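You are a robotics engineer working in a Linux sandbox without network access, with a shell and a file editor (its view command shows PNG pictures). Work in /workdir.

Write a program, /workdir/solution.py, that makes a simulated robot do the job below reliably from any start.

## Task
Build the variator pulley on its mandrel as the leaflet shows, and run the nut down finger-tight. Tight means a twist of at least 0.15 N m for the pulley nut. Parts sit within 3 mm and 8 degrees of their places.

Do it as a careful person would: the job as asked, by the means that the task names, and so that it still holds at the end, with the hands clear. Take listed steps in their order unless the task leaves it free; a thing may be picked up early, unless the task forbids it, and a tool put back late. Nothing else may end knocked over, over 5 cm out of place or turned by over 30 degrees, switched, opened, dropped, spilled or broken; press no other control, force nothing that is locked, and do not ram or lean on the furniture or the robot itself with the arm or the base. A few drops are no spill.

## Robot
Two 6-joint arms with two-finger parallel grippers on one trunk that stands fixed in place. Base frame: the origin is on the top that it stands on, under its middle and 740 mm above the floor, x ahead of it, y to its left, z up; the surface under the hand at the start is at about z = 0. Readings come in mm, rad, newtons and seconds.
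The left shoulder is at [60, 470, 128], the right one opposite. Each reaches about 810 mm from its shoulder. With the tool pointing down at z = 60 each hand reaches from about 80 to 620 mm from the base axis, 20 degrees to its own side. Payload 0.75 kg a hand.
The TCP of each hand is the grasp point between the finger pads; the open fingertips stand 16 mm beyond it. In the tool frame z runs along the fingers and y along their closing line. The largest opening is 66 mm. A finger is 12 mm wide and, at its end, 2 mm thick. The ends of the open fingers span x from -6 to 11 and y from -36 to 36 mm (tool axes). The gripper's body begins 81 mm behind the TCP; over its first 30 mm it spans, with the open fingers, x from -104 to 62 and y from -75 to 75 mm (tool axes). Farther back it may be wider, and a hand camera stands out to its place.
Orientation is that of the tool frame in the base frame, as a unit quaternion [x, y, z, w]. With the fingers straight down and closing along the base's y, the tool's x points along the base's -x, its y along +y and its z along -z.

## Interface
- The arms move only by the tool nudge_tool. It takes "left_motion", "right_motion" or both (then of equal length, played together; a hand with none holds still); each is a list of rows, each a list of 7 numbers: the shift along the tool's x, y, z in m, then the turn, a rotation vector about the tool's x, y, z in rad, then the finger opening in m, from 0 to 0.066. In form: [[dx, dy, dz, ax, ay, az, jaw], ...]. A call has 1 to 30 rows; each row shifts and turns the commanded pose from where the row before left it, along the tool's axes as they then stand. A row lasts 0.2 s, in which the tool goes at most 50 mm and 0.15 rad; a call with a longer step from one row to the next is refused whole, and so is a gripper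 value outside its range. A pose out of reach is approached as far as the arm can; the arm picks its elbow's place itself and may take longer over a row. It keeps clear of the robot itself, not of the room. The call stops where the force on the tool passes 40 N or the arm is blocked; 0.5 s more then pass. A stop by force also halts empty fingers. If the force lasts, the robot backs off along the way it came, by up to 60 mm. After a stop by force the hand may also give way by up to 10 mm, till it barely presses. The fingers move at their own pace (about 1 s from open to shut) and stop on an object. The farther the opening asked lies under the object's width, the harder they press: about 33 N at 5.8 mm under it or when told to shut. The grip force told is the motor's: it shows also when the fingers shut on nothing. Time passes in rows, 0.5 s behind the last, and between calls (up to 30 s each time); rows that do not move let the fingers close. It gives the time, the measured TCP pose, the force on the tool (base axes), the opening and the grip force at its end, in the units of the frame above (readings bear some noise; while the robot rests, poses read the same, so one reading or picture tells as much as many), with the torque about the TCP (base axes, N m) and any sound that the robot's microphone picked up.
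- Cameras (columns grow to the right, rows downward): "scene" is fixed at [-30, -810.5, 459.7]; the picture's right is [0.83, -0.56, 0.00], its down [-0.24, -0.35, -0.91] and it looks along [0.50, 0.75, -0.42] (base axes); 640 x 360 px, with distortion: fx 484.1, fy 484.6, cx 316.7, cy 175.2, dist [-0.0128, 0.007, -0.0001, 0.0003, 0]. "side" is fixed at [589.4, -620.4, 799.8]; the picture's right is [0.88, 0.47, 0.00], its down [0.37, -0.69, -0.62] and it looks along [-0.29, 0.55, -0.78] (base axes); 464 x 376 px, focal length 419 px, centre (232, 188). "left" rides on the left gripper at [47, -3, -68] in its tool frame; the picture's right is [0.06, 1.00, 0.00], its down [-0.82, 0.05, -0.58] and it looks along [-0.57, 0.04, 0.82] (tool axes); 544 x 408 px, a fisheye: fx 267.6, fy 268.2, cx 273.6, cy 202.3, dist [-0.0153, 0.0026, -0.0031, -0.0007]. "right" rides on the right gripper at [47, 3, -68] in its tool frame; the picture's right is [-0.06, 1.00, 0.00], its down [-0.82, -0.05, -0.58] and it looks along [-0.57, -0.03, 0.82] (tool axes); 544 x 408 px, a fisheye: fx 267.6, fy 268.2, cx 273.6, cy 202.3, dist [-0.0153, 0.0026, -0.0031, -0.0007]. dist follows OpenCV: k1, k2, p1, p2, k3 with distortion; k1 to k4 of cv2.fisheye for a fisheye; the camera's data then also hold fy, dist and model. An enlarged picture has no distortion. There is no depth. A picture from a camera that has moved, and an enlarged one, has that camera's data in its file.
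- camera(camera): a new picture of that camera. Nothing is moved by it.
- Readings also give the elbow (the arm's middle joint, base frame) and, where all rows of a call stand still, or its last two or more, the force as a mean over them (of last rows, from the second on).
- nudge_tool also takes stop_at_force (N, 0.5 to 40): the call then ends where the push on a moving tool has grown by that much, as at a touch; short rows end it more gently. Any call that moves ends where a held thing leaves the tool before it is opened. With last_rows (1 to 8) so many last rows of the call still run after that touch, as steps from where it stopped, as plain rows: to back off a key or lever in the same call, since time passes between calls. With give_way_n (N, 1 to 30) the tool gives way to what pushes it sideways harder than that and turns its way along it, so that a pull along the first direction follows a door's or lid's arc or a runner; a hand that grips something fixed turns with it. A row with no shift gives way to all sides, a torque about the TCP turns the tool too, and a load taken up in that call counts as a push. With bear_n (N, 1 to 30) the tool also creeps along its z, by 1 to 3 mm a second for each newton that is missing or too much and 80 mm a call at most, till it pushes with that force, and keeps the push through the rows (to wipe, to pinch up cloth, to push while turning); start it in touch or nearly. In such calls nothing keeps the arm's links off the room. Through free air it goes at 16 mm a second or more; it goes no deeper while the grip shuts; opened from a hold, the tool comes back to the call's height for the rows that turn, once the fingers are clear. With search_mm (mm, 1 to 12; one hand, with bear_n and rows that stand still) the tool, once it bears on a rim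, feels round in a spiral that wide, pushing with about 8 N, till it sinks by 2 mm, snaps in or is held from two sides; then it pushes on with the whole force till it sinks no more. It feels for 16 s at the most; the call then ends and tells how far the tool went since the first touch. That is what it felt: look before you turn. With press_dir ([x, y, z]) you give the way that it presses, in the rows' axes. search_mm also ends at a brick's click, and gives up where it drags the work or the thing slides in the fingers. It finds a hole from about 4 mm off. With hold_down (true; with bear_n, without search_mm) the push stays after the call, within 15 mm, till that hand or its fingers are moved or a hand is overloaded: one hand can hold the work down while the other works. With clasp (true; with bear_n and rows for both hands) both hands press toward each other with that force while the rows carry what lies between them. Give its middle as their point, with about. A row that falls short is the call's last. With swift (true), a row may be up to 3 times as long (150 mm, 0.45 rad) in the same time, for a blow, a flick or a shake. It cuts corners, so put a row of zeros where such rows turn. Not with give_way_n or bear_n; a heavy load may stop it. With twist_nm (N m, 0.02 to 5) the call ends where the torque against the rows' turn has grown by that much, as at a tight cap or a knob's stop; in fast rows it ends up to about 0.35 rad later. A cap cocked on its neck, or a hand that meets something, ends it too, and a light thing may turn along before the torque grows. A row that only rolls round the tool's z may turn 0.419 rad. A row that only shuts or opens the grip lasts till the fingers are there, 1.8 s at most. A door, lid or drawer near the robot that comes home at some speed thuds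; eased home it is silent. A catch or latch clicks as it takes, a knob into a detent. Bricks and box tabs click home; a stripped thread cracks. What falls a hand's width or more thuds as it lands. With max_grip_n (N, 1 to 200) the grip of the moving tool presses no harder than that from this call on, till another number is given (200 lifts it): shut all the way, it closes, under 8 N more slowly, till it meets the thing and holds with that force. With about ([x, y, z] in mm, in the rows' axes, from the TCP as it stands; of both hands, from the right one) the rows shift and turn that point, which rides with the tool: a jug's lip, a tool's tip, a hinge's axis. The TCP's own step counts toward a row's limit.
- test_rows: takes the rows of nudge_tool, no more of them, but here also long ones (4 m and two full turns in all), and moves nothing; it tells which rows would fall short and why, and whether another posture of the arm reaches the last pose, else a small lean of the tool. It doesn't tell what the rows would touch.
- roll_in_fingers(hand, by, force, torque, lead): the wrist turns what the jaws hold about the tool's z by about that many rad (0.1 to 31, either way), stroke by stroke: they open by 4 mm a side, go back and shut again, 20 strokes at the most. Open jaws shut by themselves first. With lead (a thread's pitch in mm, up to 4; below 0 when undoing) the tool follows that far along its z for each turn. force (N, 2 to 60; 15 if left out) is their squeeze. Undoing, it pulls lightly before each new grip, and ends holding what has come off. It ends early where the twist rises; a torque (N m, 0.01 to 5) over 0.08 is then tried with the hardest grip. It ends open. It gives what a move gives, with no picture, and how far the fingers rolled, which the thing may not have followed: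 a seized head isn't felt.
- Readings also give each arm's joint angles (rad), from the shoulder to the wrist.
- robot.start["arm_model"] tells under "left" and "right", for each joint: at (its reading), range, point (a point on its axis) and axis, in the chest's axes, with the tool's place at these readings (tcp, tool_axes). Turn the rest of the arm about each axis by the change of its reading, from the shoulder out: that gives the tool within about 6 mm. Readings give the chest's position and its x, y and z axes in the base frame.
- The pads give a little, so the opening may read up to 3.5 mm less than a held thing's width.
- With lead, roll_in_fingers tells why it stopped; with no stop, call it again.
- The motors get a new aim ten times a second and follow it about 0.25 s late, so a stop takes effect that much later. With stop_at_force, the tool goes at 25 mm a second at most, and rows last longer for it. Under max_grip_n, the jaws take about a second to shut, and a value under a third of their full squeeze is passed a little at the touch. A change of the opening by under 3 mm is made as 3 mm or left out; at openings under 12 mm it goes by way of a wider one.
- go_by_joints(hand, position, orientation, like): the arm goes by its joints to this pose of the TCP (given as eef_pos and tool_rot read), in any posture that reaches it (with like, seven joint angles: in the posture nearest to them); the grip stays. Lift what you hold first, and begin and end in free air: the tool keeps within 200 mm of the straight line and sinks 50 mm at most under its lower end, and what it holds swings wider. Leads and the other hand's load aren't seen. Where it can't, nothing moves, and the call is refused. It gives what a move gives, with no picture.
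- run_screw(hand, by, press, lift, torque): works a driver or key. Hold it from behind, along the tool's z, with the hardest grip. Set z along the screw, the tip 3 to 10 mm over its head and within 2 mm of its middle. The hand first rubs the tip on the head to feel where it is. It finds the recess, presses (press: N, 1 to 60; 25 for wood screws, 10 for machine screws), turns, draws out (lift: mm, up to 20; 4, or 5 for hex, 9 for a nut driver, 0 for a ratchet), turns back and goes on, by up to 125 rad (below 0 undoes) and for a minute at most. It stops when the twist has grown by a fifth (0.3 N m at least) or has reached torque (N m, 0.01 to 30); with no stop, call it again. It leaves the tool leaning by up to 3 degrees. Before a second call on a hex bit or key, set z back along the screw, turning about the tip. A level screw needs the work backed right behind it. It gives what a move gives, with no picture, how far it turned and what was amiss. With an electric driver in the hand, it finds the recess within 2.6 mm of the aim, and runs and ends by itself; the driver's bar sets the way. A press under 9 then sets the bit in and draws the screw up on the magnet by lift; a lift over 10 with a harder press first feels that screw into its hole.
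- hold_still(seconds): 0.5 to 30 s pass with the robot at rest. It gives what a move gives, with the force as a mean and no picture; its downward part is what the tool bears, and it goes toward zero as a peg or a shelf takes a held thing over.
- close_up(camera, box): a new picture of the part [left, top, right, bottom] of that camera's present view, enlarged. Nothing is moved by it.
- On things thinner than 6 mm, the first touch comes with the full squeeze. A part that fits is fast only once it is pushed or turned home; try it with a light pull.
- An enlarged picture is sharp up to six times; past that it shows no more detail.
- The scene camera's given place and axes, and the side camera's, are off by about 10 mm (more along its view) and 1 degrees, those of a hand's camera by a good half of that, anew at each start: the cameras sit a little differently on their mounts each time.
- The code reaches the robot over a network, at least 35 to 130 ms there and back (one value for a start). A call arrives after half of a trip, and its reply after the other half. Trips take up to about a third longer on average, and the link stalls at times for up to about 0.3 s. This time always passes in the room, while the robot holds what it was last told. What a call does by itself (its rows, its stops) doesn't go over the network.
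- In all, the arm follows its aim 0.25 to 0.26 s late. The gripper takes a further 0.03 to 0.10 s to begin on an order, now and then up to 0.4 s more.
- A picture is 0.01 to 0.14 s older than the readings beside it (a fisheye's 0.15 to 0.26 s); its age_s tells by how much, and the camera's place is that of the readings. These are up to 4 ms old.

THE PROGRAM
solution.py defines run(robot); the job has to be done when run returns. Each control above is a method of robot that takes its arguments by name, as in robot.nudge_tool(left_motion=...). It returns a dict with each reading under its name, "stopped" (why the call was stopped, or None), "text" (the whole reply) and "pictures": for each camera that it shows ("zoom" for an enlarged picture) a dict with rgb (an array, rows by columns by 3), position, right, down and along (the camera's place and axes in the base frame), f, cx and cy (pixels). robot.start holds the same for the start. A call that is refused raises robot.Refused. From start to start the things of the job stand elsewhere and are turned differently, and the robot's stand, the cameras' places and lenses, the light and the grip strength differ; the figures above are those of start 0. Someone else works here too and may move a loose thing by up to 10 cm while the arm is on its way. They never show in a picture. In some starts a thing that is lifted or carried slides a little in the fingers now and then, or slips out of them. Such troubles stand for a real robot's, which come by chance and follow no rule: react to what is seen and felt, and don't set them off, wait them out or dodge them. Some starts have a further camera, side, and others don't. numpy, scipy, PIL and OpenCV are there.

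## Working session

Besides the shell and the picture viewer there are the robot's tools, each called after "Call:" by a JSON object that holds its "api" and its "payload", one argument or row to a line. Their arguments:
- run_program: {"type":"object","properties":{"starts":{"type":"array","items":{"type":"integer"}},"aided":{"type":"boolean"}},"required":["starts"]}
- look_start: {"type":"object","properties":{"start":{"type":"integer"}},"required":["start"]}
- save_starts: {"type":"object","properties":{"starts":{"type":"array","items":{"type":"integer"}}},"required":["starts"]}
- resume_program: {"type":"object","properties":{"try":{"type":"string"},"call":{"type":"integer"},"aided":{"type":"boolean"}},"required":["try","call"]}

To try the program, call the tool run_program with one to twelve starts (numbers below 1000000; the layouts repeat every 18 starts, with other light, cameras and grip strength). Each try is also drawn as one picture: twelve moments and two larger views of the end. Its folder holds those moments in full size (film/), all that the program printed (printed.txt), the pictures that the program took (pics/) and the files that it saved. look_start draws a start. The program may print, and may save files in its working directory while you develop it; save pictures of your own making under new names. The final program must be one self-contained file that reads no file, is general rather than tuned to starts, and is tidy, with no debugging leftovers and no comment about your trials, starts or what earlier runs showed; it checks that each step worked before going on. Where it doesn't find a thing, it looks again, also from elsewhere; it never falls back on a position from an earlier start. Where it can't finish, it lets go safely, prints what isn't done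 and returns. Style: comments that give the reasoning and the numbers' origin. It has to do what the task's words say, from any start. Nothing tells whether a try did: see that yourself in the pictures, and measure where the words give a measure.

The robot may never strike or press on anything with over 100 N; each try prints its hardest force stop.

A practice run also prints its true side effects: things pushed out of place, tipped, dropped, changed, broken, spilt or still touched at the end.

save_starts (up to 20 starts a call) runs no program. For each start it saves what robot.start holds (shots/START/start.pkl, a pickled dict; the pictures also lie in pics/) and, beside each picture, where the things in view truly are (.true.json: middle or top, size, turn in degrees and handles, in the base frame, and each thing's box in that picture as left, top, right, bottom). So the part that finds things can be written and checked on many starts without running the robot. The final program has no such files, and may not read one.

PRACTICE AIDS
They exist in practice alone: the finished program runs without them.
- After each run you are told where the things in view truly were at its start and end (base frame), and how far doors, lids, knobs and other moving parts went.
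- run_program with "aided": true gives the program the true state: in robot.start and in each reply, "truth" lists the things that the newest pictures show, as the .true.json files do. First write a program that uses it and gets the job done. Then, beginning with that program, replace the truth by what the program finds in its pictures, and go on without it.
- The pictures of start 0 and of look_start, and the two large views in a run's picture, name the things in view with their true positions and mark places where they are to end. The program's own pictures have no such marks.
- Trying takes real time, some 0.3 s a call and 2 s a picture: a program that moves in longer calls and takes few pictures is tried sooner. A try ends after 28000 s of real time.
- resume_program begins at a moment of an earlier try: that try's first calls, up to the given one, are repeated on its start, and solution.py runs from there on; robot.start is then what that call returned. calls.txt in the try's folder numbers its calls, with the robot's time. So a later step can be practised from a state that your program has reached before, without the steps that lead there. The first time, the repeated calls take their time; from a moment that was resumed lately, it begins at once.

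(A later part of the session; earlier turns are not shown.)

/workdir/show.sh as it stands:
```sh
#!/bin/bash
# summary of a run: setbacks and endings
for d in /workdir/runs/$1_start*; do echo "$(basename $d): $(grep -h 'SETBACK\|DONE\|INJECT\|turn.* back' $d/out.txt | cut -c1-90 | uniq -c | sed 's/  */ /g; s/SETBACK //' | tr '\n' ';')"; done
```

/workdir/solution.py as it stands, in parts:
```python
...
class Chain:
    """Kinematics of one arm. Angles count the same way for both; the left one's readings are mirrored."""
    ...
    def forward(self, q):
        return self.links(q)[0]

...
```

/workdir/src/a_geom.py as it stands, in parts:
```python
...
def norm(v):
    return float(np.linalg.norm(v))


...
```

```bash
cd /workdir && cat src/j_lookout.py src/k_stack.py src/m_nut.py
```

```text
# --------------------------------------------------------------------------
# Finding the things, and finding them again.
# --------------------------------------------------------------------------

# Where the hands chart the table from (x, and how far they lean back): high enough to clear the leaflet.
STATIONS = ((340, -18), (320, 0), (190, 0), (110, 22))
LEAST_COLOUR = 0.4      # share of a part that shows its colour, for all its highlights and a roller's brass ends
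LARGE, SMALL = (FACE, PLATE), (BUSH, GUIDE, WASHER, NUT)


def shows_colour(view, kind, placement, hiding):
    """Whether a loose part has its colour. A guide may show mostly shaded sides, which look like the table."""
    return view.coloured(kind, placement, hiding) > LEAST_COLOUR * (0.25 if kind is GUIDE else 1)


class Lookout:
    def __init__(self, hands, room):
        self.hands, self.room = hands, room

    def chart_table(self, y=220):
        charts = []
        for hand in self.hands:
            for x, lean in STATIONS:
                with contextlib.suppress(Setback):
                    hand.travel(pose((x, np.sign(hand.chain.shoulder[1]) * y, 290), spin(Y, lean * DEG) @ DOWN))
                    charts.append(Chart(hand))
            hand.table = np.median([chart.view.table for chart in charts if chart.hand is hand] or [hand.table], axis=0)
        return charts

    def survey(self):
        """Calibrate the hands, and learn where the mandrel, the leaflet, the trays and the parts are."""
        for hand in self.hands:
            hand.park()
            hand.find_fingers()
        for y in (220, 150, 290):
            charts = self.chart_table(y)
            if charts and self.find_fixtures(charts):
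                return self.sweep(charts)
        raise Setback('the mandrel was not found')

    def find_fixtures(self, charts):
        room, rough = self.room, []
        for hand in self.hands:     # until they are calibrated, the two hands' charts don't agree
            own = [chart for chart in charts if chart.hand is hand] or charts
            leaflet = self.find_leaflet(own)
            blue = mosaic(own, triangles_of([leaflet] if leaflet else [])) == BLUE
            rough.append((*find_pattern(blue, base_pattern, np.arange(-90, 90, 5) * DEG), leaflet, hand))
        score, place, room.leaflet, first = max(rough, key=lambda r: r[0])
        say('rough', [(round(float(r[0]), 2), r[1][:2, 3]) for r in rough])  # DBG
        if score < 0.15:
            return False
        room.mandrel = Part(MANDREL, place)
        room.ground = ground_heights(mosaic(charts, triangles_of(room.things())), room.mandrel)
        calibration = Calibration(self.hands, room.mandrel)
        if not (calibration.run(first) and calibration.run(first.other)):
            return False
        for chart in charts:
            chart.lay_flat()
        room.leaflet = self.find_leaflet(charts)
        colours = mosaic(charts, triangles_of(room.things()))
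        room.ground = ground_heights(colours, room.mandrel)
        self.find_tray(colours)
        return True

    def find_tray(self, colours):
        """The fingers have to fit between what stands on the narrow tray, so see which way round it lies."""
        score, place = find_pattern(np.isin(colours, (WOOD, BRASS)), tray_pattern, np.arange(-90, 90, 3) * DEG)
        sides = []
        for _ in range(3 if score > 0.5 else 0):
            with contextlib.suppress(Setback):
                view = self.visit(place[:3, 3], 220, 25, sides).look(place[:3, 3], 105)
                sides.append(unit(place[:3, 3] - view.eye))
                best, other = best_fits(view, TRAY, [place, place @ turned(Z * math.pi)], [8, 8, 2, 1, 1, 3], 10)
                say('tray', round(score, 2), best[1:], other[1:], best.pose[:3, 3] - self.room.mandrel.pose[:3, 3], heading(best.pose[:, 0]) / DEG)  # DBG
                keep('tray', view, [(TRAY.shape, best.pose)])  # DBG
                if best.match > 0.5 and best.support > other.support + 20:
                    return self.room.add_tray(upright(best.pose[:3, 3] * (1, 1, 0), heading(best.pose[:, 0])))

    @staticmethod
    def find_leaflet(charts):
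        score, place = find_pattern(mosaic(charts) == WHITE, foot_pattern, np.arange(-42, 43, 3) * DEG)
        if score < 0.4:
            return None
        fit = fit_edges([Sight(chart.view, LEAFLET.shape) for chart in charts], place, [15, 15, 1, 0.3, 0.3, 3],
                        reaches=(16, 10, 6, 4))
        return Part(LEAFLET, upright(fit.pose[:3, 3] * (1, 1, 0), heading(fit.pose[:, 0])))

    def missing(self):
        return [kind for kind in KINDS if sum(part.kind is kind for part in self.room.parts) < kind.count]

    def sweep(self, charts):
        """Look closely at what the charts show and the known things don't explain, till no part is missing."""
        room, dismissed = self.room, []
        while self.missing():
            known = np.concatenate([room.stand, triangles_of(room.things())])
            blobs = [blob for chart in charts for blob in chart.blobs(known)
                     if self.kinds_of(blob) and room.ground_at(blob.place) < 100
                     and all(norm(blob.place - other.place) > 0.4 * min(blob.size, other.size) + 4 for other in dismissed)]
            if not blobs:
                return
            # Large parts first, since their hubs look like small ones.
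            blob = min(blobs, key=lambda blob: blob.doubt - 2 * (blob.size > 80) - 0.3 * (blob.colour != GREY))
            if not self.examine(blob.place, blob.size, self.kinds_of(blob)):
                dismissed.append(blob)

    def kinds_of(self, blob):
        kinds = {RED: (ROLLER,), BRASS: (WASHER,)}.get(blob.colour, LARGE * (blob.size > 56) + SMALL * (blob.size < 80))
        return [kind for kind in kinds if kind in self.missing()]

    def visit(self, point, distance, slant, unlike=()):
        """Take the hand that does it best to where it sees a point at about that slant, from a new side."""
        for farther in (0, 35, 70):
            options = []
            for hand in self.hands:
                tools, cost, sights = hand.viewpoints(point, distance + farther)
                cost = cost + ((np.arccos(-sights[:, 2]) / DEG - slant) / 10) ** 2 + 2 * hand.parked
                cost += sum(4 * np.exp(6 * (sights @ earlier - 1)) for earlier in unlike)
                cost += 0.2 * np.nan_to_num(np.abs(hand.chain.inverse(tools) - hand.q)).max(axis=1)
                options += [(cost[i], hand, tools[i]) for i in np.argsort(cost)[:2] if cost[i] < np.inf]
            for _, hand, tool in sorted(options, key=lambda option: option[0]):
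                with contextlib.suppress(Setback):
                    hand.travel(tool)
                    return hand
        raise Setback('the place cannot be seen')

    def examine(self, place, size, kinds):
        """Find out which part lies at a place, and how. A close call is looked at again from another side."""
        room, sides, seen, best = self.room, [], [], None
        place = place * (1, 1, 0) + Z * room.ground_at(place)
        for _ in range(3):
            try:
                hand = self.visit(place + Z * 10, 170 if size < 60 else 210, 30, sides)
            except Setback:
                break
            view = hand.look(place + Z * 10, max(size / 2, *(kind.radius for kind in kinds)) + 20)
            sides.append(unit(place - view.eye))
            found = self.identify(view, place, kinds)
            say('examine', place, size, [(kind.name, round(fit.match, 2), round(fit.support)) for fit, kind in found[:3]])  # DBG
            if not found or found[0][0].match < 0.5:
                break
            fit, kind = found[0]
            rivals = [f.support for f, k in found if k is not kind or kind.mismatch(f.pose, fit.pose)[1] > 25]
            lead = fit.support - max(rivals, default=0)
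            if fit.match > 0.6 and fit.support > 65:
                part = Part(kind, fit.pose)
                # From one side, a bolt at a tray's corner can pass for a guide.
                sure = fit.match > 0.7 or any(other.kind is kind and norm(other.middle - part.middle) < 5 for other in seen)
                seen.append(part)
                if sure and (not best or lead > best[0]):
                    best = lead, part
                    if lead > 15:
                        break
        if best:
            room.parts.append(best[1])
        return bool(best)

    def identify(self, view, place, kinds, tilt=2):
        """Fits of these kinds in all ways that they can lie near a place, the best first."""
        near = [thing for thing in self.room.things() if norm(thing.middle - place) < thing.kind.radius + 90]
        hiding, found = triangles_of(near), []
        for kind in kinds:
            taken = [thing.middle for thing in near if thing.kind is kind or thing in self.room.loose(thing.kind)]
            for up in kind.rests:
                guesses = kind.resting(up, place, 10 * DEG)
                lean = max(tilt, 8 * (kind is WASHER))      # the washer may lie on a pocket's rim
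                reach = 20 + 0.3 * kind.radius
                found += [(fit, kind) for fit in best_fits(view, kind, guesses, [reach, reach, 4, lean, lean, 10], reach,
                                                           hiding, keep=3 if len(guesses) > 20 else 2)
                          if all(norm(apply(fit.pose, kind.middle) - middle) > 8 for middle in taken)
                          and shows_colour(view, kind, fit.pose, hiding)]
        return sorted(found, key=lambda f: -f[0].support)

    def find_on(self, view, kind, places):
        """Find a part at one of some places off the table, where it may lie aslant."""
        found = [fit for place in places for fit, _ in self.identify(view, place, [kind], tilt=12)[:1]]
        say('find_on', [(round(fit.match, 2), round(fit.support)) for fit in found])  # DBG
        best = max(found, key=lambda fit: fit.support, default=None)
        if best and best.match > 0.68 and best.support > 80:
            keep('find_on', view, [(kind.shape, best.pose)])  # DBG
            self.room.parts.append(Part(kind, best.pose))

    def search_round(self, kind, place):
        """Chart the table round a place from high above, twice if need be, to find a missing part."""
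        sides = []
        for _ in range(2):
            if kind in self.missing():
                with contextlib.suppress(Setback):
                    hand = self.visit(place * (1, 1, 0), 300, 5, sides)
                    sides.append(unit(place - hand.camera[:3, 3]))
                    self.sweep([Chart(hand)])


# --------------------------------------------------------------------------
# The pulley on its mandrel.
# --------------------------------------------------------------------------

class Seat:
    """A place in the stack's frame, and how far above it a part that comes down first meets something."""

    def __init__(self, kind, placement, entry):
        self.kind, self.pose, self.entry = kind, placement, entry


PLATE_Z = SEAT_Z + BUSH_HEIGHT
WASHER_Z = PLATE_Z + PLATE_HEIGHT
TIGHT_Z = WASHER_Z + WASHER_HEIGHT      # the nut's foot when it is run down
THREAD_Z = 98.2                         # and when it rests on the start of the thread
MOST_OFFSET = 2 * DEG                   # between notch and rib: 1.3 mm, which a guide's tapered ends can make up
DRAWN_YAW = -88.5 * DEG                 # of a rib in the leaflet, less the 1.5 degrees that the nut drags it round
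MOST_ASKEW = 2.5 * DEG                  # 1.6 mm at the guides, about half of what is allowed
SEATS = ([Seat(BUSH, pose(Z * SEAT_Z), TIP_Z - SEAT_Z), Seat(FACE, pose(Z * SEAT_Z), BUSH_HEIGHT)]
         # A roller lies across its channel, at the inner end of the slope.
         + [Seat(ROLLER, turned(Z * a * DEG) @ pose((26.8, 0, SEAT_Z + 23.4), spin(X, 90 * DEG)), 9) for a in range(30, 360, 60)]
         + [Seat(PLATE, pose(Z * PLATE_Z), TIP_Z - PLATE_Z)]
         + [Seat(GUIDE, turned(Z * a * DEG) @ pose((37.1, 0, SEAT_Z + 25.5)), 12.5) for a in range(0, 360, 120)]
         + [Seat(WASHER, pose(Z * WASHER_Z), TIP_Z - WASHER_Z), Seat(NUT, pose(Z * THREAD_Z), TIP_Z - THREAD_Z)])


class Stack:
    """Its frame stands at the mandrel's foot, with x toward a rib of the sliding face."""

    def __init__(self, room):
        self.room = room
        self.frame = room.mandrel.pose @ turned(Z * DRAWN_YAW)

    @property
    def askew(self):
        """How far the pulley is turned from the way the leaflet draws it."""
        return wrap(heading((inv(self.room.mandrel.pose) @ self.frame)[:, 0]) - DRAWN_YAW, 120 * DEG)

    @property
    def middle(self):
        return apply(self.frame, Z * 70)

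    def distance(self, point):
        return norm((point - self.middle)[:2])

    def empty_seats(self, kind=None):
        return [seat for seat in SEATS if kind in (None, seat.kind) and all(part.seat is not seat for part in self.room.parts)]

    def model(self, without=None):
        """Rollers, guides and the nut have play, so they only hide things; their edges would mislead."""
        shape = Shape().add(POST, np.eye(4))
        for part in self.room.built():
            if part is not without:
                shape.add(part.kind.shape, part.in_frame, edges=part.kind not in (ROLLER, GUIDE, NUT))
        return Kind('stack', 1, shape, [Z], 3)

    def put(self, part, seat, in_frame):
        part.seat, part.in_frame, part.pose = seat, in_frame, self.frame @ in_frame

    def look(self, hand):
        return hand.look(self.middle, 62)

    def locate(self, view, height, hiding=NOTHING):
        """Set the frame by a picture, so that it is right at that height for the hand that took it."""
        turns = (0, -5, 5, -10, 10, -20, 20) if self.room.built(FACE) else (0,)
        point, model = apply(self.frame, Z * height), self.model()
        fit = best_fits(view, model, [self.frame @ turned(Z * a * DEG) for a in turns],
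                        [10, 10, 5, 0.4, 0.4, 6], 12, hiding, keep=len(turns), frame=pose(point))[0]
        say('  stack', round(fit.match, 2), round(fit.support), apply(fit.pose, Z * height) - point, difference(fit.pose, self.frame)[3:] / DEG)  # DBG
        keep('stack', view, [(model.shape, fit.pose)])  # DBG
        if fit.match < 0.5:
            raise Setback('the mandrel does not look as it should')
        self.frame = upright(apply(fit.pose, Z * height) - Z * height, heading(fit.pose[:, 0]))
        self.room.mandrel.pose[:3, 3] = self.frame[:3, 3]
        for part in self.room.built():
            part.pose = self.frame @ part.in_frame

    def inspect(self, view, part, spread, steps=(np.eye(4),)):
        """Fit a part against the rest, from where it should be or from such steps off it. The pose is told in the frame."""
        dump('inspect', view, self, part)  # DBG
        self.locate(view, part.middle[2])
        hiding = apply(self.frame, self.model(without=part).shape.triangles)
        scale = view.scale(part.middle)
        fit = max((fit_edges([Sight(view, part.kind.shape, hiding)], part.pose @ step, spread, pose(part.middle),
                             reaches=(2.5 * scale, 1.7 * scale, scale, 3, 2)) for step in steps), key=lambda fit: fit.match)
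        keep('seated', view, [(part.kind.shape, fit.pose), (self.model(without=part).shape, self.frame)])  # DBG
        # An empty channel or notch has much the same edges as a full one, but not its colour.
        coloured = view.coloured(part.kind, fit.pose, hiding)
        say('   colour', round(coloured, 2))  # DBG
        fit = fit._replace(match=fit.match * (coloured > LEAST_COLOUR))
        return fit._replace(pose=inv(self.frame) @ part.kind.equivalent(fit.pose, part.pose))

    def confirms(self, view, part):
        """Whether a picture shows a part in its seat.

        One picture tells little about depth. The post or a rib holds a part sideways, so
        what is off is taken to be its height; only a roller could be off sideways instead.
        """
        kind, seat = part.kind, part.seat.pose
        fit = self.inspect(view, part, [1.5, 1.5, 0.2, 1.5, 1.5, 2] if kind is ROLLER else [0.4, 0.4, 3, 3, 3, 4])
        there = kind.equivalent(fit.pose, seat)
        shift, tilt = kind.mismatch(there, seat)[0], angle_between(there[:3, 2], seat[:3, 2])
        say('  SEATED', kind.name, round(fit.match, 2), round(fit.support), round(shift, 1), round(tilt / DEG, 1), difference(there, seat) / [1, 1, 1, DEG, DEG, DEG])  # DBG
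        good = fit.match > 0.63 and fit.support > 45 and shift < 3.2 and tilt < 7 * DEG
        if good and kind in (PLATE, NUT):
            self.put(part, part.seat, upright(seat[:3, 3], heading(there[:, 0])))
        if good and kind is PLATE:
            self.check_ribs(view, part)
        return good

    def check_ribs(self, view, plate):
        """The plate counts as loose, to be put on anew, unless its notches stand over the ribs."""
        face, hiding = self.room.built(FACE)[0], np.concatenate([plate.triangles, apply(self.frame, POST.triangles)])
        fit = max((fit_edges([Sight(view, FACE.shape, hiding)], face.pose @ turned(Z * a * DEG), [0.3, 0.3, 0.3, 0.1, 0.1, 2],
                             pose(face.middle), reaches=(6, 4, 3, 2)) for a in range(-8, 9, 2)), key=lambda fit: fit.support)
        self.frame = self.frame @ turned(Z * heading((inv(face.pose) @ fit.pose)[:, 0]))
        plate.in_frame = inv(self.frame) @ plate.pose
        say('  RIBS', round(fit.match, 2), round(heading(plate.in_frame[:, 0]) / DEG, 1))  # DBG
        if abs(heading(plate.in_frame[:, 0])) > MOST_OFFSET:
            plate.seat = None

    def adopt(self, view, kind):
        """Take in a missing part if a picture shows it in an empty seat."""
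        for seat in self.empty_seats(kind):
            part = Part(kind, self.frame @ seat.pose)
            self.put(part, seat, seat.pose)
            self.room.parts.append(part)
            with contextlib.suppress(Setback):
                if self.confirms(view, part):
                    return True
            self.room.parts.remove(part)
        return False

    def perches(self, kind):
        """Where a part may have come to rest on the pulley: caught on the post, or lying on top."""
        ring = apply(self.frame, [polar(33, a * DEG) for a in range(30, 360, 60)])
        seat = self.empty_seats(kind)[0]
        foot = seat.pose[2, 3]
        on_post = [] if kind in (ROLLER, GUIDE) else apply(self.frame, Z * np.arange(foot, foot + seat.entry + 4, 8)[:, None])
        return [*on_post, *(ring + Z * self.room.heights().under(ring)[:, None])]


# --------------------------------------------------------------------------
# Running the nut down, in strokes of the hand's last joint.
# --------------------------------------------------------------------------

PITCH = 1.25            # of the M12 fine thread
STROKE = 240 * DEG      # four flats; it fits the joint's range wherever the flats stand
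SEATED_TWIST = 0.12     # N m that end a fast stroke; the twist rises by as much again before the hand stands
TIGHT_TWIST = 0.27      # N m over the joint's friction: well above the 0.15 asked, as it is read to about 0.05
LEAST_TWIST = 0.18      # will do where a weak grip is pried open before that
LOOSE_GRIP = 30         # mm; the fingers pass the nut's corners by 4 mm a side


class NutRunner:
    def __init__(self, hands, stack):
        self.hands, self.stack = hands, stack
        self.hand = self.tool = None
        self.frictions = [0.05]     # the torque that is read at the end of free strokes
        self.stage, self.twist = self.run_down, 0.0

    @property
    def nut(self):
        return self.stack.room.built(NUT)[0]

    @property
    def gap(self):
        """Between the nut and the washer."""
        return self.nut.in_frame[2, 3] - TIGHT_Z

    def measure(self, hand):
        """See how high the nut stands and where its flats are."""
        steps = [upright(Z * z, a * DEG) for z in (0, -2, 2) for a in (0, -20, 20)]
        fit = self.stack.inspect(self.stack.look(hand), self.nut, [0.4, 0.4, 3, 1, 1, 15], steps)
        say('  NUT', round(fit.match, 2), round(fit.support), round(self.gap, 2), fit.pose[:3, 3] - Z * TIGHT_Z, difference(fit.pose, self.nut.in_frame)[3:] / DEG)  # DBG
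        if fit.match < 0.55:
            raise Setback('it cannot be made out')
        self.stack.put(self.nut, self.nut.seat, upright(Z * fit.pose[2, 3], heading(fit.pose[:, 0])))

    def on_flats(self, hand, roll):
        """The tool's pose on the pair of flats for which the last joint is nearest to that angle."""
        return min(self.nut.pose @ NUT.symmetries @ NUT.grips[0],
                   key=lambda tool: abs(hand.chain.reaching(tool)[ROLL] - roll))

    @contextlib.contextmanager
    def gripped(self, roll):
        """Hold the nut with the last joint near that angle, and keep track of how far it is turned."""
        hand = self.hand = min(self.hands, key=lambda hand: (hand.chain.strain(raised(self.on_flats(hand, 0), 10)),
                                                             norm(self.nut.middle - hand.chain.shoulder)))
        hand.opening = LOOSE_GRIP
        hand.travel(raised(self.on_flats(hand, roll), 26))
        self.measure(hand)
        tool = self.on_flats(hand, roll)
        with hand.gripping(tool, NUT.widths[0]):
            self.tool, before = raised(tool, hand.height_over(tool)), hand.q[ROLL]
            yield hand
            angle = hand.q[ROLL] - before
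            drop = min(PITCH * angle / (2 * math.pi), max(self.gap, 0))
            self.stack.put(self.nut, self.nut.seat, self.nut.in_frame @ upright(-Z * drop, -angle))

    def turn(self, angles, push=0, **options):
        """Take the hand along the thread, clockwise by these angles from where it took hold."""
        path = [raised(turned(-Z * a, self.nut.middle) @ self.tool, -push - PITCH * a / (2 * math.pi)) for a in angles]
        free = self.hand.follow([self.hand.chain.reaching(tool) for tool in path], learn=False, **options)
        say('  turn', round(angles[-1] / DEG), round(difference(self.tool, self.hand.tool)[5] / DEG), (self.hand.reply['stopped'] or '')[:70], (self.hand.tool - path[-1])[:3, 3], self.hand.read('grip_width'), self.hand.read('contact_force'), self.hand.read('wrist_torque'))  # DBG
        return free

    def run_down(self):
        """One fast stroke; at half the speed when the nut is about to seat. A push of 3 mm, some 5 N, starts the thread."""
        with self.gripped(-STROKE / 2) as hand:
            stroke = STROKE if self.gap > 1.2 else STROKE / 2
            if self.turn(np.linspace(0, stroke, 31)[1:], 3 * (self.gap > THREAD_Z - TIGHT_Z - 1.5), twist_nm=SEATED_TWIST):
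                self.frictions.append(hand.read('wrist_torque')[2])
            else:
                self.stage = self.tighten

    def tighten(self):
        """Turn on in small steps till the twist is there, or till the flats begin to pry the fingers open."""
        with self.gripped(-STROKE / 4) as hand:
            width, friction, twists = hand.read('grip_width'), np.clip(np.median(self.frictions), 0, 0.15), [0, 0]
            for angle in np.arange(4, 90, 4) * DEG:
                if not self.turn([angle], rest=3):
                    break
                twists.append(hand.read('wrist_torque')[2] - friction)
                if np.mean(twists[-2:]) > TIGHT_TWIST or hand.read('grip_width') > width + 0.5:
                    break
        self.twist = np.convolve(twists, [0.5, 0.5]).max()
        say('  TWIST', round(self.twist, 2), friction, round(self.gap, 2))  # DBG
        if self.twist > LEAST_TWIST:
            self.stage = self.back_off if self.gap > 1.5 else None
        elif self.twist < SEATED_TWIST:
            self.stage = self.run_down

    def back_off(self):
        """The nut binds before it is down: undo a stroke, to start afresh."""
        with self.gripped(STROKE / 2):
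            self.turn(np.linspace(0, -STROKE, 31)[1:], twist_nm=2 * TIGHT_TWIST)
        self.stage = self.run_down
```

```bash
cd /workdir && sed -n '138,232p' src/b_view.py; cat x3.py x4.py; cat dev.py | head -40
```

```text
    def edge_maps(self, shrink):
        """For each of eight directions, how clear an edge lies near each place of the shrunk picture."""
        if shrink not in self.maps:
            small = cv2.resize(self.tone, None, fx=1 / shrink, fy=1 / shrink, interpolation=cv2.INTER_AREA)
            gx, gy = (cv2.Sobel(small, -1, a, 1 - a) / 4 for a in (1, 0))
            maps = []
            for angle in np.arange(8) * math.pi / 8:
                c, s = math.cos(angle), math.sin(angle)
                clear = np.linalg.norm(c * gx + s * gy, axis=2) - 1.5 * np.linalg.norm(s * gx - c * gy, axis=2)
                clear = cv2.dilate(np.maximum(clear - EDGE_FLOOR, 0), np.ones((3, 3)))
                maps.append(clear / (clear + 4 * EDGE_FLOOR))
            self.maps[shrink] = np.array(maps)
        return self.maps[shrink]

    def slide(self, shape, placement, reach, hiding=NOTHING, shrink=2):
        """Shift a shape across the view, by up to reach mm, to where its edges agree best."""
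        points, tangents = self.edge_samples(shape, placement, hiding, most=240)
        if len(points) < 12:
            return 0.0, placement
        pixels, normals = self.edge_normals(points, tangents)
        middle = points.mean(axis=0)
        r = math.ceil(reach * self.scale(middle) / shrink)
        maps = np.pad(self.edge_maps(shrink), ((0, 0), (r, r + 1), (r, r + 1)))
        kinds = np.round(np.arctan2(normals[:, 1], normals[:, 0]) * 8 / math.pi).astype(int) % 8
        score = sum(maps[kind, v:v + 2 * r + 1, u:u + 2 * r + 1]
                    for kind, (u, v) in zip(kinds, np.int32((pixels + 0.5) / shrink)))
        score = cv2.GaussianBlur(score / len(points), (0, 0), 0.8)
        shift = shrink * (np.array(np.unravel_index(score.argmax(), score.shape))[::-1] - r)
        moved = self.eye + self.rays(self.pixels(middle) + shift) * norm(middle - self.eye)
        return float(score.max()), pose(moved - middle) @ placement


def edge_weights(misfit, strength, spread):
    """How much each candidate edge counts, given how far it lies from the model's edge."""
    like = np.minimum(strength / (4 * EDGE_FLOOR), 1) * np.exp(-0.5 * (misfit / spread) ** 2)
    return like / (like.sum(axis=1, keepdims=True) + 0.15)


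Fit = collections.namedtuple('Fit', 'pose match support')
# A shape in a picture, the triangles that hide it, and its pose on the body that is being fitted.
Sight = collections.namedtuple('Sight', 'view shape hiding offset', defaults=(NOTHING, np.eye(4)))


def fit_edges(sights, start, spread, frame=None, expected=None, reaches=(8, 5, 3, 2)):
    """Move a pose till the shape's edges lie on the pictures' edges.

    spread: how far the pose may be from the expected one, in mm along and degrees round
    the axes of frame (by default the base's axes through the shape's origin).
    match is the share of the visible edges that were found. support weighs the edges found
    against those missed, so that of two poses that both match, the one that explains more wins.
    """
    expected = start if expected is None else expected
    frame = pose(start[:3, 3]) if frame is None else frame
    prior = np.diag(1 / (np.array(spread) * [1, 1, 1, DEG, DEG, DEG]) ** 2)
    current = start
    for reach in reaches:
        found = []
        for view, shape, hiding, offset in sights:
            points, tangents = view.edge_samples(shape, current @ offset, hiding)
            if len(points) >= 12:
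                pixels, normals = view.edge_normals(points, tangents)
                across = unit(np.cross(tangents, points - view.eye))
                gain = np.sum((view.pixels(points + 0.1 * across) - pixels) * normals, axis=1) / 0.1
                slope = across * gain[:, None] @ frame[:3, :3]
                # Neighbouring samples share their errors: the shape is good to about 0.06 mm, an edge
                # to half a pixel, and a picture is worth some forty independent samples.
                trust = min(1, 40 / len(points)) / (0.5 ** 2 + (0.06 * gain) ** 2)
                found.append((np.c_[slope, np.cross(apply(inv(frame), points), slope)], trust,
                              *view.find_edges(pixels, normals, reach)))
        if not found:
            return Fit(start, 0.0, 0.0)
        jacobian, trust, offsets, strengths = (np.concatenate(column) for column in zip(*found))
        so_far = difference(inv(frame) @ current @ inv(expected) @ frame, np.eye(4))
        step = np.zeros(6)
        for share in (2, 2, 3, 3, 4, 4):
            weights = edge_weights(offsets - (jacobian @ step)[:, None], strengths, max(reach / share, 0.8))
            information = jacobian.T @ (jacobian * (trust * weights.sum(axis=1))[:, None])
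            step = np.linalg.solve(information + prior,
                                   jacobian.T @ (trust * np.sum(weights * offsets, axis=1)) - prior @ so_far)
        current = frame @ pose(step[:3], rot(step[3:])) @ inv(frame) @ current
    found = weights.sum(axis=1)
    return Fit(current, float(found.mean()), float(np.sum(found - 0.4)))


def best_fits(view, kind, guesses, spread, reach, hiding=NOTHING, keep=3, frame=None):
    """Fits from the most promising of several guesses, each up to reach mm off; the best comes first."""
    # Shrunk to a radius of some 35 px, a shape may be 5 degrees or a twentieth of its size off.
    shrink = int(np.clip(round(kind.radius * view.scale(apply(guesses[0], kind.middle)) / 35), 2, 6))
    slid = [view.slide(kind.shape, guess, reach, hiding, shrink) + (guess,) for guess in guesses]
    fits = []
    for _, start, guess in sorted(slid, key=lambda s: -s[0])[:keep]:
        fits.append(fit_edges([Sight(view, kind.shape, hiding)], start, spread,
                              pose(apply(start, kind.middle)) if frame is None else frame, guess,
                              reaches=(4 * shrink, 3 * shrink, 2 * shrink, 4, 3, 2)))
    return sorted(fits, key=lambda fit: -fit.support)


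# practice only: let go of parts near the mandrel, to exercise the recovery
_drive=Hand.drive; DROPPED=set(); RNG=[]
DROP_KINDS=set(DROPS)
def drive(self,path,**o):
    if not RNG: RNG.append(np.random.default_rng(int(self.robot.start['pictures']['scene']['rgb'].sum())))
    if self.load and self.load.kind.name in DROP_KINDS and self.load.kind.name not in DROPPED and self.room.mandrel:
        m=self.room.mandrel.pose[:3,3]
        P=[apply(self.chain.forward(q)@self.hold,self.load.kind.middle) for q in path]
        near=[i for i,p in enumerate(P) if norm((p-m)[:2])<50 and p[2]>100]
        if near and RNG[0].random()<(0.35 if self.load.kind.count>3 else 0.7):
            k=near[RNG[0].integers(len(near))]; DROPPED.add(self.load.kind.name)
            _drive(self,path[:k+1])
            say('INJECT',self.load.kind.name,P[k]-m)
            self.set_fingers(self.read('grip_width')+10)
            raise Setback('injected drop')
    return _drive(self,path,**o)
Hand.drive=drive
DROPS=['steel bush','roller','slide guide','washer','nut']
import glob,json,pickle,os
for _f in sorted(glob.glob('/workdir/src/[a-y]_*.py')): exec(compile(open(_f).read(),_f,'exec'))
from PIL import Image
np.set_printoptions(precision=2,suppress=True,linewidth=200)
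def pic(f):
    d=json.load(open(f[:-4]+'.json')); d['rgb']=np.array(Image.open(f).convert('RGB')); return d
def draw(view,items,scale=1,color=(0,255,255),im=None):
    if im is None: im=cv2.resize(view.rgb,None,fx=scale,fy=scale,interpolation=cv2.INTER_CUBIC)
    for shape,T in items:
        hid=np.concatenate([np.zeros((0,3,3))]+[apply(t,s.triangles) for s,t in items if s is not shape])
        p,t=view.edge_samples(shape,T,hid)
        for u in (view.pixels(p)+.5)*scale-.5:
            cv2.circle(im,(int(round(u[0])),int(round(u[1]))),0 if scale<2 else 1,color,-1)
    return im
def tile(ims,cols,out):
    h=max(i.shape[0] for i in ims);w=max(i.shape[1] for i in ims);rows=-(-len(ims)//cols)
    M=np.zeros((rows*h,cols*w,3),np.uint8)
    for k,i in enumerate(ims): M[k//cols*h:k//cols*h+i.shape[0],k%cols*w:k%cols*w+i.shape[1]]=i
    Image.fromarray(M).save(out)
def shapefit(make,par,free,views,poses,reaches,group=None,verbose=True):
    """fit shape parameters + one object pose per group of views"""
    par=dict(par); poses=[p.copy() for p in poses]; group=group or list(range(len(views)))
    for reach in reaches:
        sh=make(**par); shs=[]
        for k in free:
            shs.append(make(**{**par,k:par[k]+1e-4}))
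        n=len(free)+6*len(poses); H=np.eye(n)*1e-3; g=np.zeros(n); rows=[]
        for v,gi in zip(views,group):
            T=poses[gi]; eye=apply(inv(T),v.eye)
            P,Tn=sh.samples(eye); seen=v.sees(apply(T,P),apply(T,sh.triangles))
            P,Tn=P[seen],Tn[seen]; W=apply(T,P)
            px,nr=v.edge_normals(W,Tn@T[:3,:3].T)
            off,st=v.find_edges(px,nr,reach)
            J=np.zeros((len(P),n))
            for j,s2 in enumerate(shs):
                P2=s2.samples(eye)[0]
                if len(P2)!=len(seen): P2=2*sh.samples(eye)[0]-make(**{**par,free[j]:par[free[j]]-1e-4}).samples(eye)[0]
                J[:,j]=np.sum((v.pixels(apply(T,P2[seen]))-px)*nr,1)/1e-4
            for j in range(6):
                d=np.zeros(6);d[j]=1e-4
```

```bash
cd /workdir && for r in $(ls runs | cut -c1-3 | sort -u | awk '$1>="017"'); do ./show.sh $r 2>/dev/null | sed 's/ 1 turn[ed]* back [-0-9.]*;//g' | grep -v "^[0-9]*_start[0-9]*:  1 DONE" | cut -c1-330; done
```

```text
017_start0:  1 it is not as it was;
017_start4:  1 the right hand was stopped: stopped in row 3 (right hand): the force on the tool p;
018_start1:  1 the left hand was stopped: stopped in row 17 (left hand): the arm was blocked (upp; 1 the left hand was stopped: stopped in row 6 (left hand): the arm was blocked (uppe; 1 NOT DONE the fingers missed the nut;
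018_start2:  1 it is not as it was;
018_start3:  1 the left hand fell short; 4 the fingers missed it; 2 the fingers caught what it lies on; 1 it stuck 10 mm above its seat; 1 it stuck 12 mm above its seat; 1 NOT DONE the fingers missed the nut;
018_start4: 
018_start5: 
018_start6:  4 there is no clear way;
019_start4: 
020_start4: 
021_start7: 
022_start7: 
023_start10:  1 it is not as it was; 8 no grip on it is within reach; 1 NOT DONE the slide guide could not be built in;
023_start11:  1 the fingers missed it; 1 DONE 0.32 0.17;
023_start12:  1 the left hand was stopped: stopped in row 4 (left hand): the held thing left the t; 8 no grip on it is within reach; 1 NOT DONE the slide guide could not be built in;
023_start13:  2 it stuck 9 mm above its seat; 1 DONE 0.32 0.0;
023_start8:  1 the fingers missed it; 1 DONE 0.3 0.31;
023_start9:  1 it stuck 4 mm above its seat; 1 it is not as it was; 1 it stuck 6 mm above its seat; 1 DONE 0.3 0.78;
024_start15:  1 it is not as it was; 1 DONE 0.32 0.18;
024_start17:  4 it is not as it was; 1 no grip on it is within reach; 3 it is not as it was; 1 NOT DONE the slide guide could not be built in;
024_start28:  1 it stuck 9 mm above its seat; 2 the fingers met something; 1 the right hand was stopped: stopped in row 2 (right hand): the force on the tool p; 1 the fingers met something; 1 the right hand was stopped: stopped in row 1 (right hand): the force on the tool p; 2 the fingers met something; 1 the right hand was stop
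024_start30:  1 it is not as it was; 1 NOT DONE no washer was found;
025_start15: 
025_start17: 
025_start20: 
025_start28: 
025_start30: 
025_start43: 
026_start30:  8 no grip on it is within reach; 1 NOT DONE the slide guide could not be built in;
026_start37:  1 the left hand fell short; 1 it is not as it was; 1 DONE 0.29 -0.14;
026_start39:  1 it is not as it was; 1 the fingers missed it; 1 DONE 0.29 -0.13;
026_start45:  8 it is not as it was; 1 NOT DONE the slide guide could not be built in;
027_start59:  1 it is not as it was; 1 it stuck 10 mm above its seat; 2 it stuck 11 mm above its seat; 1 DONE 0.34 0.31;
027_start60:  1 it stuck 12 mm above its seat; 1 DONE 0.29 -0.01;
027_start63:  1 something is in the way; 1 DONE 0.29 0.29;
027_start65:  1 the left hand was stopped: stopped in row 3 (left hand): the held thing left the t; 1 DONE 0.32 0.33;
027_start67:  1 it is not as it was; 1 it stuck 7 mm above its seat; 1 DONE 0.34 -0.08;
028_start68:  1 the fingers missed it; 1 DONE 0.3 0.34;
028_start71:  1 it is not as it was; 1 DONE 0.32 0.15;
028_start73:  1 the left hand fell short; 1 the fingers missed it; 9 it is not as it was; 1 NOT DONE the slide guide could not be built in;
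028_start75:  1 it is not as it was; 1 DONE 0.37 0.0;
028_start82:  1 the left hand was stopped: stopped in row 1 (left hand): the held thing left the t; 14 there is no clear way; 1 NOT DONE the ramp plate could not be built in;
029_start100:  1 the left hand was stopped: stopped in row 11 (left hand): the held thing left the ; 1 it is not as it was; 1 the fingers met something; 1 DONE 0.36 0.36;
029_start73:  1 the right hand was stopped: stopped in row 3 (right hand): the held thing left the; 1 DONE 0.36 0.28;
029_start84:  1 it stuck 10 mm above its seat; 1 it cannot be made out in the fingers; 1 DONE 0.3 0.13;
029_start86:  1 the fingers missed it; 1 DONE 0.36 0.19;
029_start91:  1 the fingers missed it; 1 it is not as it was; 1 the fingers missed it; 1 DONE 0.33 0.02;
030_start0:  1 INJECT steel bush [ 16.61 17.32 134.4 ]; 1 injected drop; 1 the fingers missed it; 1 INJECT roller [ 19.69 -33.43 126.9 ]; 1 injected drop; 10 something is in the way; 1 NOT DONE the roller could not be built in;
030_start2:  1 INJECT steel bush [ 0. -0. 134.4]; 1 injected drop; 1 INJECT roller [ -0.1 -45.19 115.95]; 1 injected drop; 1 INJECT slide guide [ -9.82 -45.52 118.57]; 1 injected drop; 1 INJECT washer [ 31.29 -29.64 118.66]; 1 injected drop; 1 INJECT nut [ 0. -0. 107.17]; 1 injected drop; 1 DONE 0.32 0.5;
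030_start5:  1 INJECT steel bush [-19.24 -20.64 131.42]; 1 injected drop; 1 the fingers missed it; 1 INJECT roller [ 13.71 -23.47 111.53]; 1 injected drop; 1 INJECT slide guide [ 27.69 11.76 122.3 ]; 1 injected drop; 1 no grip on it is within reach; 1 INJECT washer [ 18.04 -9.81 119.51]; 1 injected drop; 1 INJECT nut [ -0. 0. 11
030_start6:  1 INJECT steel bush [ 2.68 -5.55 132.54]; 1 injected drop; 1 the fingers missed it; 1 it is not as it was; 1 INJECT roller [ 45.49 -9.49 124.24]; 1 injected drop; 9 something is in the way; 1 NOT DONE the roller could not be built in;
031_start7: 
032_start7: 
033_start7: 
034_start7: 
035_start7:  3 the right hand was stopped: out of reach;
036_start25:  3 the right hand was stopped: out of reach;
036_start43:  3 the right hand was stopped: out of reach;
036_start61:  3 the right hand was stopped: out of reach;
036_start7:  2 the right hand was stopped: out of reach;
037_start43:  1 there is no clear way; 1 the right hand was stopped: out of reach;
037_start7:  1 the right hand was stopped: out of reach; 1 there is no clear way; 1 the right hand was stopped: out of reach;
038_start108:  1 it is not as it was; 1 DONE 0.32 0.02;
038_start109:  1 the left hand fell short; 1 DONE 0.29 -0.29;
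038_start110:  1 the left hand fell short; 1 DONE 0.34 0.62;
038_start111:  1 it stuck 4 mm above its seat; 1 it is not as it was; 1 DONE 0.32 -0.16;
```

```bash
cd /workdir && for d in 023_start12 027_start65 028_start82 029_start100 029_start73; do echo == $d; grep -v "creep\|sink\|\[k\|firm\|colour" runs/$d/out.txt | grep -B4 -A4 "held thing left" | cut -c1-200; done; python3 - <<'E'
import pickle,numpy as np,sys,os
np.set_printoptions(precision=0,suppress=True,linewidth=220)
os.chdir('/tmp'); sys.path.insert(0,'/workdir')
import solution as S
st=pickle.load(open(f'/workdir/shots/1/start.pkl','rb')); C={k:S.Chain(st,k) for k in('left','right')}
for d in '027_start65 028_start82 029_start100 029_start73'.split():
    L=pickle.load(open(f'/workdir/runs/{d}/arm.pkl','rb'))
    for i,(side,before,aimb,aims,path,after,done,learn,rest,force,load,edge,trim) in enumerate(L):
        if not done and load: print(d,load,side,'from',C[side].forward(before)[:3,3],'stopped',C[side].forward(after)[:3,3],'to',C[side].forward(path[-1])[:3,3],len(path))
E
```

```text
== 023_start12
survey 246.4 [('sliding face', array([169.68, 255.3 ,  19.29])), ('ramp plate', array([343.27, 385.51,   4.27])), ('roller', array([ 231.76, -208.2 ,   17.11])), ('washer', array([ 315.5 , -242.68,   
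choose steel bush 3.6 left 12 [ 45.66 325.75  16.47] 246.4
  hover 0.85 131 [-0.4  -0.07  0.48  0.29  0.12 -0.  ]
  grip 18.6 32.7 [-0.17  0.71 -0.53]
SETBACK the left hand was stopped: stopped in row 4 (left hand): the held thing left the tool; the commanded pose is now the measured one
search steel bush [ 51.78 319.52  66.14]
examine [ 38. 328.   0.] 24 [('steel bush', 0.81, 174), ('steel bush', 0.38, -9), ('steel bush', 0.27, -52)]
choose steel bush 6.6 left 12 [ 43.8  323.18  16.71] 271.5
  hover 0.84 130 [-0.55 -0.11  0.23  0.21  0.21 -0.  ]
== 027_start65
  grip 26.7 32.1 [-0.35  0.65 -0.02]
  hold 0.78 319 [-0.39 -0.01  0.4   0.    0.13  0.03] 26.7
deliver left False [210.  60.   0.] lean 0
  hold 0.79 329 [ 0.02  0.   -0.05 -0.02 -0.   -0.  ] 26.7
SETBACK the left hand was stopped: stopped in row 3 (left hand): the held thing left the tool; the commanded pose is now the measured one
choose sliding face 0.5 right 66 skew [0. 0. 0.] [210.  60.  19.] 322.8
  hover 0.8 420 [2.06 0.82 0.84 0.23 0.   0.29]
  grip 27.5 31.6 [-0.88 -0.39 -0.68]
  hold 0.78 329 [ 0.54  0.03 -0.14  0.06 -0.06 -0.24] 27.5
== 028_start82
  hover 0.79 289 [ 0.95 -0.66  0.25 -0.46 -0.37 -0.17]
  grip 23.2 33.5 [-1.14 -0.75 -0.61]
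  hold 0.8 213 [-0.07  0.12  0.34 -0.23 -0.04 -0.16] 23.2
deliver left True [240.02  92.75  76.59] lean 0
SETBACK the left hand was stopped: stopped in row 1 (left hand): the held thing left the tool; the commanded pose is now the measured one
search ramp plate [226.44 493.66  63.38]
examine [220. 496.   0.] 86 [('ramp plate', 0.82, 324), ('ramp plate', 0.82, 324)]
choose ramp plate 0.0 left 71 skew [0. 0. 0.] [218.39 497.35   5.49] 691.5
  hover 0.82 303 [ 0.51  0.02  0.12  0.05 -0.07  0.18]
== 029_start100
  hover 0.8 421 [ 0.4  -0.88  0.16 -0.08 -0.11 -0.22]
  grip 27.5 27.3 [ 0.64 -0.23  0.38]
  hold 0.79 343 [-0.32  0.19  0.19 -0.08  0.01 -0.16] 27.5
deliver left True [239.44  93.22  44.77] lean 0
SETBACK the left hand was stopped: stopped in row 11 (left hand): the held thing left the tool; the commanded pose is now the measured one
search sliding face [313.83  91.12 153.53]
examine [326. 172.   0.] 150 [('sliding face', 0.79, 388), ('sliding face', 0.79, 387)]
choose sliding face 0.4 left 40 skew [0. 0. 0.] [350.08 172.68  20.22] 361.0
  hover 0.82 416 [ 0.75 -0.63 -0.35  0.11 -0.08  0.12]
== 029_start73
  hold 0.74 276 [-0.2   0.17  0.02  0.02  0.08 -0.01] 26.7
deliver right True [391.66 -61.01  44.43] lean 6
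  stack 0.81 127 [-0.18 -0.01  0.57] [ 0.1  -0.11  0.  ]
  hold 0.77 304 [ 0.02 -0.02  0.06  0.04  0.08  0.02] 26.7
SETBACK the right hand was stopped: stopped in row 3 (right hand): the held thing left the tool; the commanded pose is now the measured one
choose sliding face 0.2 right 3 skew [0. 0. 0.] [391.49 -61.02  64.  ] 329.7
  hover 0.81 410 [-0.12  0.06 -0.52  0.13  0.06  0.47]
  grip 26.7 33.5 [ 0.62 -0.58 -1.1 ]
  hold 0.74 256 [-0.56  0.12  0.42 -0.02  0.12  0.18] 26.7
028_start82 ramp plate left from [227.02  494.532  59.437] stopped [232.096 490.738  62.63 ] to [184.747  37.194 137.576] 16
029_start100 sliding face left from [209.331 281.257  89.757] stopped [311.179  82.923 155.351] to [311.6    80.996 159.839] 10
```

```bash
cd /workdir && python3 - <<'E'
import glob,re,collections
import numpy as np
n=collections.Counter()
for f in sorted(glob.glob('runs/02[3-9]_*/out.txt')+glob.glob('runs/038_*/out.txt')):
    kind=None;k=0;out=[];lift=0
    for l in open(f):
        if l.startswith('choose'): kind=re.match(r'choose ([a-z ]+) ',l).group(1);k=0;lift+=1
        m=re.match(r'  hold ([\d.]+) \d+ \[(.*)\]',l)
        if m:
            d=np.array(m.group(2).split(),float);k+=1;n[kind]+=1
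            if k>1 and (np.linalg.norm(d[:3])>1.6 or np.linalg.norm(d[3:])>6): out.append('#%d %s k%d %s'%(lift,kind,k,np.round(d).astype(int).tolist()))
    if out: print(f.split('/')[1],'; '.join(out))
print(n)
E
```

```text
023_start10 #15 slide guide k2 [2, 0, 0, -1, 5, 0]
023_start12 #2 steel bush k2 [-1, -1, -1, 1, -3, 1]
023_start13 #11 slide guide k2 [2, 0, 1, 0, 4, 1]; #11 slide guide k3 [0, 0, 2, 0, -1, 0]; #13 slide guide k2 [0, 0, 2, 0, -2, 0]
023_start8 #9 roller k2 [-2, 0, 4, 0, 0, 0]; #16 washer k2 [0, 0, 0, 2, -9, 0]
023_start9 #3 roller k2 [1, 0, 2, 0, 0, 0]; #12 slide guide k2 [-1, 0, 4, -2, -1, -1]
024_start14 #12 slide guide k2 [2, 1, -1, -3, 5, -2]
024_start15 #3 roller k2 [0, 0, 2, -1, 0, 0]
024_start16 #3 roller k2 [1, 0, 2, 1, 0, 0]; #14 nut k2 [0, 0, 4, -2, 0, 0]
024_start28 #2 sliding face k2 [0, 0, 3, 0, 0, 1]; #15 slide guide k2 [0, 0, 3, 0, 0, 0]; #17 slide guide k2 [4, 1, -1, -4, 8, -3]; #17 slide guide k3 [-3, 0, 1, 0, -6, 1]
026_start28 #12 slide guide k2 [0, 0, 2, 1, 0, 0]; #13 slide guide k2 [1, 0, 3, 0, 1, -1]; #18 nut k2 [1, 0, 5, 2, 2, -1]
026_start30 #12 slide guide k2 [-4, 1, 8, -4, 22, -1]
026_start37 #12 slide guide k2 [0, 0, 1, 0, 6, 0]
026_start45 #11 slide guide k2 [-1, 0, 1, -1, -1, -1]
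027_start54 #12 slide guide k2 [1, 0, 2, -1, 2, 0]; #13 slide guide k2 [2, 0, -1, -1, 5, -1]
027_start56 #7 roller k2 [-1, 0, 3, 0, 0, 0]
027_start59 #4 roller k2 [1, 0, 2, 1, 0, 0]; #11 slide guide k2 [-1, 0, 1, 1, -3, 0]; #14 slide guide k2 [0, 0, 2, 0, 1, 0]; #16 slide guide k2 [2, 0, 2, 0, 3, 0]
027_start63 #10 slide guide k2 [-2, 0, 2, -1, -2, -1]
027_start65 #3 sliding face k2 [0, 0, 3, 0, 0, 0]; #5 roller k2 [0, 0, 3, -1, 0, 0]; #17 nut k2 [0, 0, 3, -1, -4, 0]
027_start66 #2 slide guide k2 [-1, 0, 1, 0, 1, 0]; #13 slide guide k2 [-2, 0, 2, 2, -13, 2]
028_start69 #7 roller k2 [2, 0, 3, -2, 0, -1]; #10 slide guide k2 [0, 0, 3, -1, -1, 1]; #14 slide guide k2 [0, 0, 2, 0, -1, 0]
028_start70 #5 roller k2 [1, 0, 3, 0, 0, 0]; #11 slide guide k2 [-1, 0, 2, 1, -1, 0]; #13 washer k2 [-1, 0, 0, -1, -9, 0]
028_start71 #11 slide guide k2 [0, 0, 2, 0, 2, 0]; #14 slide guide k2 [0, 0, 2, 0, -1, 1]
028_start75 #9 roller k2 [-1, 0, 3, 0, 0, 0]
029_start100 #19 slide guide k2 [-1, 0, 1, 0, -6, -1]
029_start91 #7 roller k2 [-1, 0, 3, 0, 0, 0]; #12 slide guide k2 [2, 0, -1, -1, 5, 0]; #14 slide guide k2 [0, 0, 3, 0, 13, 0]
038_start108 #13 slide guide k2 [1, 0, 2, 0, 2, 0]; #15 slide guide k2 [1, 0, 2, 1, 2, 0]
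038_start109 #13 slide guide k2 [0, 0, 2, -1, 11, 0]
038_start111 #1 steel bush k2 [1, 0, 2, 0, 1, 0]; #10 ramp plate k3 [2, 0, 5, -1, 0, -2]; #11 ramp plate k2 [1, 0, 3, 0, 0, 0]; #17 washer k2 [0, 0, 2, 0, 2, 0]
038_start112 #6 roller k2 [0, 0, 3, -1, 0, -1]
038_start113 #3 roller k2 [1, 0, 2, 0, 0, -1]; #12 slide guide k2 [1, 0, 2, 1, 1, -1]
038_start117 #13 slide guide k2 [3, 0, 2, 1, 5, 0]; #17 nut k2 [1, 0, 2, 0, -1, 0]
Counter({'roller': 704, 'slide guide': 448, 'ramp plate': 126, 'steel bush': 118, 'sliding face': 113, 'nut': 112, 'washer': 98})
```

```bash
cd /workdir && sed -n '40,200p' dev.py | grep -n -A14 "def unpack"; for s in 0 6; do grep -v "creep\|sink\|firm" runs/030_start$s/out.txt | grep -A32 "INJECT roller" | cut -c1-150 | head -50; ls runs/030_start$s | grep inspect | tail -4; done
```

```text
42:def unpack(d):
43-    v=View.__new__(View); rgb=cv2.imdecode(d['jpg'],1); v.lens=Lens.__new__(Lens); v.lens.__dict__=d['lens']; v.camera=d['camera']; v.rgb=rgb
44-    v.tone = cv2.GaussianBlur(np.sqrt(np.float32(rgb) + 4), (0, 0), 0.8); v.blockers=d['blockers']; v.maps={}; v.table=d.get('table',np.zeros(3)); return v
45-KIND={k.name:k for k in KINDS+[MANDREL,LEAFLET]}
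46-Fit.__module__='dev'
INJECT roller [ 19.69 -33.43 126.9 ]
SETBACK injected drop
search roller [ 409.74 -143.08  136.02]
  stack 0.75 241 [0.01 0.71 0.24] [ 0.01 -0.07  0.02]
    [k027]
    [k028]
   colour 0.0
  SEATED roller 0.0 9 0.6 1.8 [ 0.58  0.18 -0.03 -1.37 -0.79  0.87]
  stack 0.75 240 [-0. -0. -0.] [ 0.02 -0.07 -0.  ]
    [k029]
    [k030]
   colour 0.0
  SEATED roller 0.0 5 1.6 1.9 [ 1.53 -0.55 -0.02  0.   -0.58 -1.82]
  stack 0.75 242 [ 0. -0. -0.] [ 0.02 -0.07 -0.  ]
    [k031]
    [k032]
   colour 0.66
  SEATED roller 0.47 19 0.7 8.0 [ 0.03 -0.67 -0.02 -0.9   0.52 -7.98]
  stack 0.75 243 [-0.  0.  0.] [ 0.02 -0.07  0.  ]
    [k033]
    [k034]
   colour 0.0
  SEATED roller 0.0 16 0.3 0.9 [ 0.11  0.28 -0.03  0.72  0.42  0.42]
  stack 0.75 240 [0. 0. 0.] [ 0.01 -0.07  0.  ]
    [k035]
    [k036]
   colour 0.0
  SEATED roller 0.0 34 2.0 6.5 [ 1.69  0.99  0.01  0.    6.5  -0.01]
  stack 0.75 241 [-0.  0.  0.] [ 0.02 -0.07 -0.  ]
    [k037]
    [k038]
   colour 0.0
  SEATED roller 0.0 16 1.7 6.1 [ 0.54  1.66 -0.07 -5.32  3.07 -0.21]
d026_inspect.pkl
d029_inspect.pkl
d032_inspect.pkl
d033_inspect.pkl
INJECT roller [ 45.49  -9.49 124.24]
SETBACK injected drop
search roller [320.39  80.47 142.27]
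  stack 0.78 256 [ 0.13  0.93 -0.15] [0.13 0.   0.12]
    [k032]
    [k033]
   colour 0.54
  SEATED roller 0.43 7 1.4 6.8 [-1.31  0.6  -0.04 -0.    2.82  6.2 ]
  stack 0.78 256 [0. 0. 0.] [ 0.13  0.01 -0.  ]
    [k034]
    [k035]
   colour 0.0
  SEATED roller 0.0 47 1.8 3.2 [ 1.24  1.36 -0.02 -2.73  1.58  0.35]
  stack 0.77 253 [ 0.  0. -0.] [0.13 0.01 0.  ]
    [k036]
    [k037]
   colour 0.0
  SEATED roller 0.0 -4 1.8 3.9 [ 0.49  1.7   0.   -0.04 -0.02 -3.9 ]
  stack 0.78 256 [-0. -0. -0.] [0.13 0.01 0.  ]
    [k038]
    [k039]
   colour 0.0
  SEATED roller 0.0 42 1.6 1.8 [-0.79 -1.39  0.12 -0.   -1.81 -0.33]
  stack 0.78 255 [-0. -0. -0.] [0.13 0.01 0.  ]
    [k040]
    [k041]
   colour 0.0
  SEATED roller 0.0 48 1.8 3.5 [ 0.85  1.57  0.04 -3.04  1.75  0.11]
find_on [(0.65, 76), (0.44, 10)]
  stack 0.76 236 [ 0.45 -0.04  0.46] [-0.1   0.32  0.04]
    [k042]
    [k043]
   colour 0.5
d022_inspect.pkl
d023_inspect.pkl
d024_inspect.pkl
d025_inspect.pkl
```

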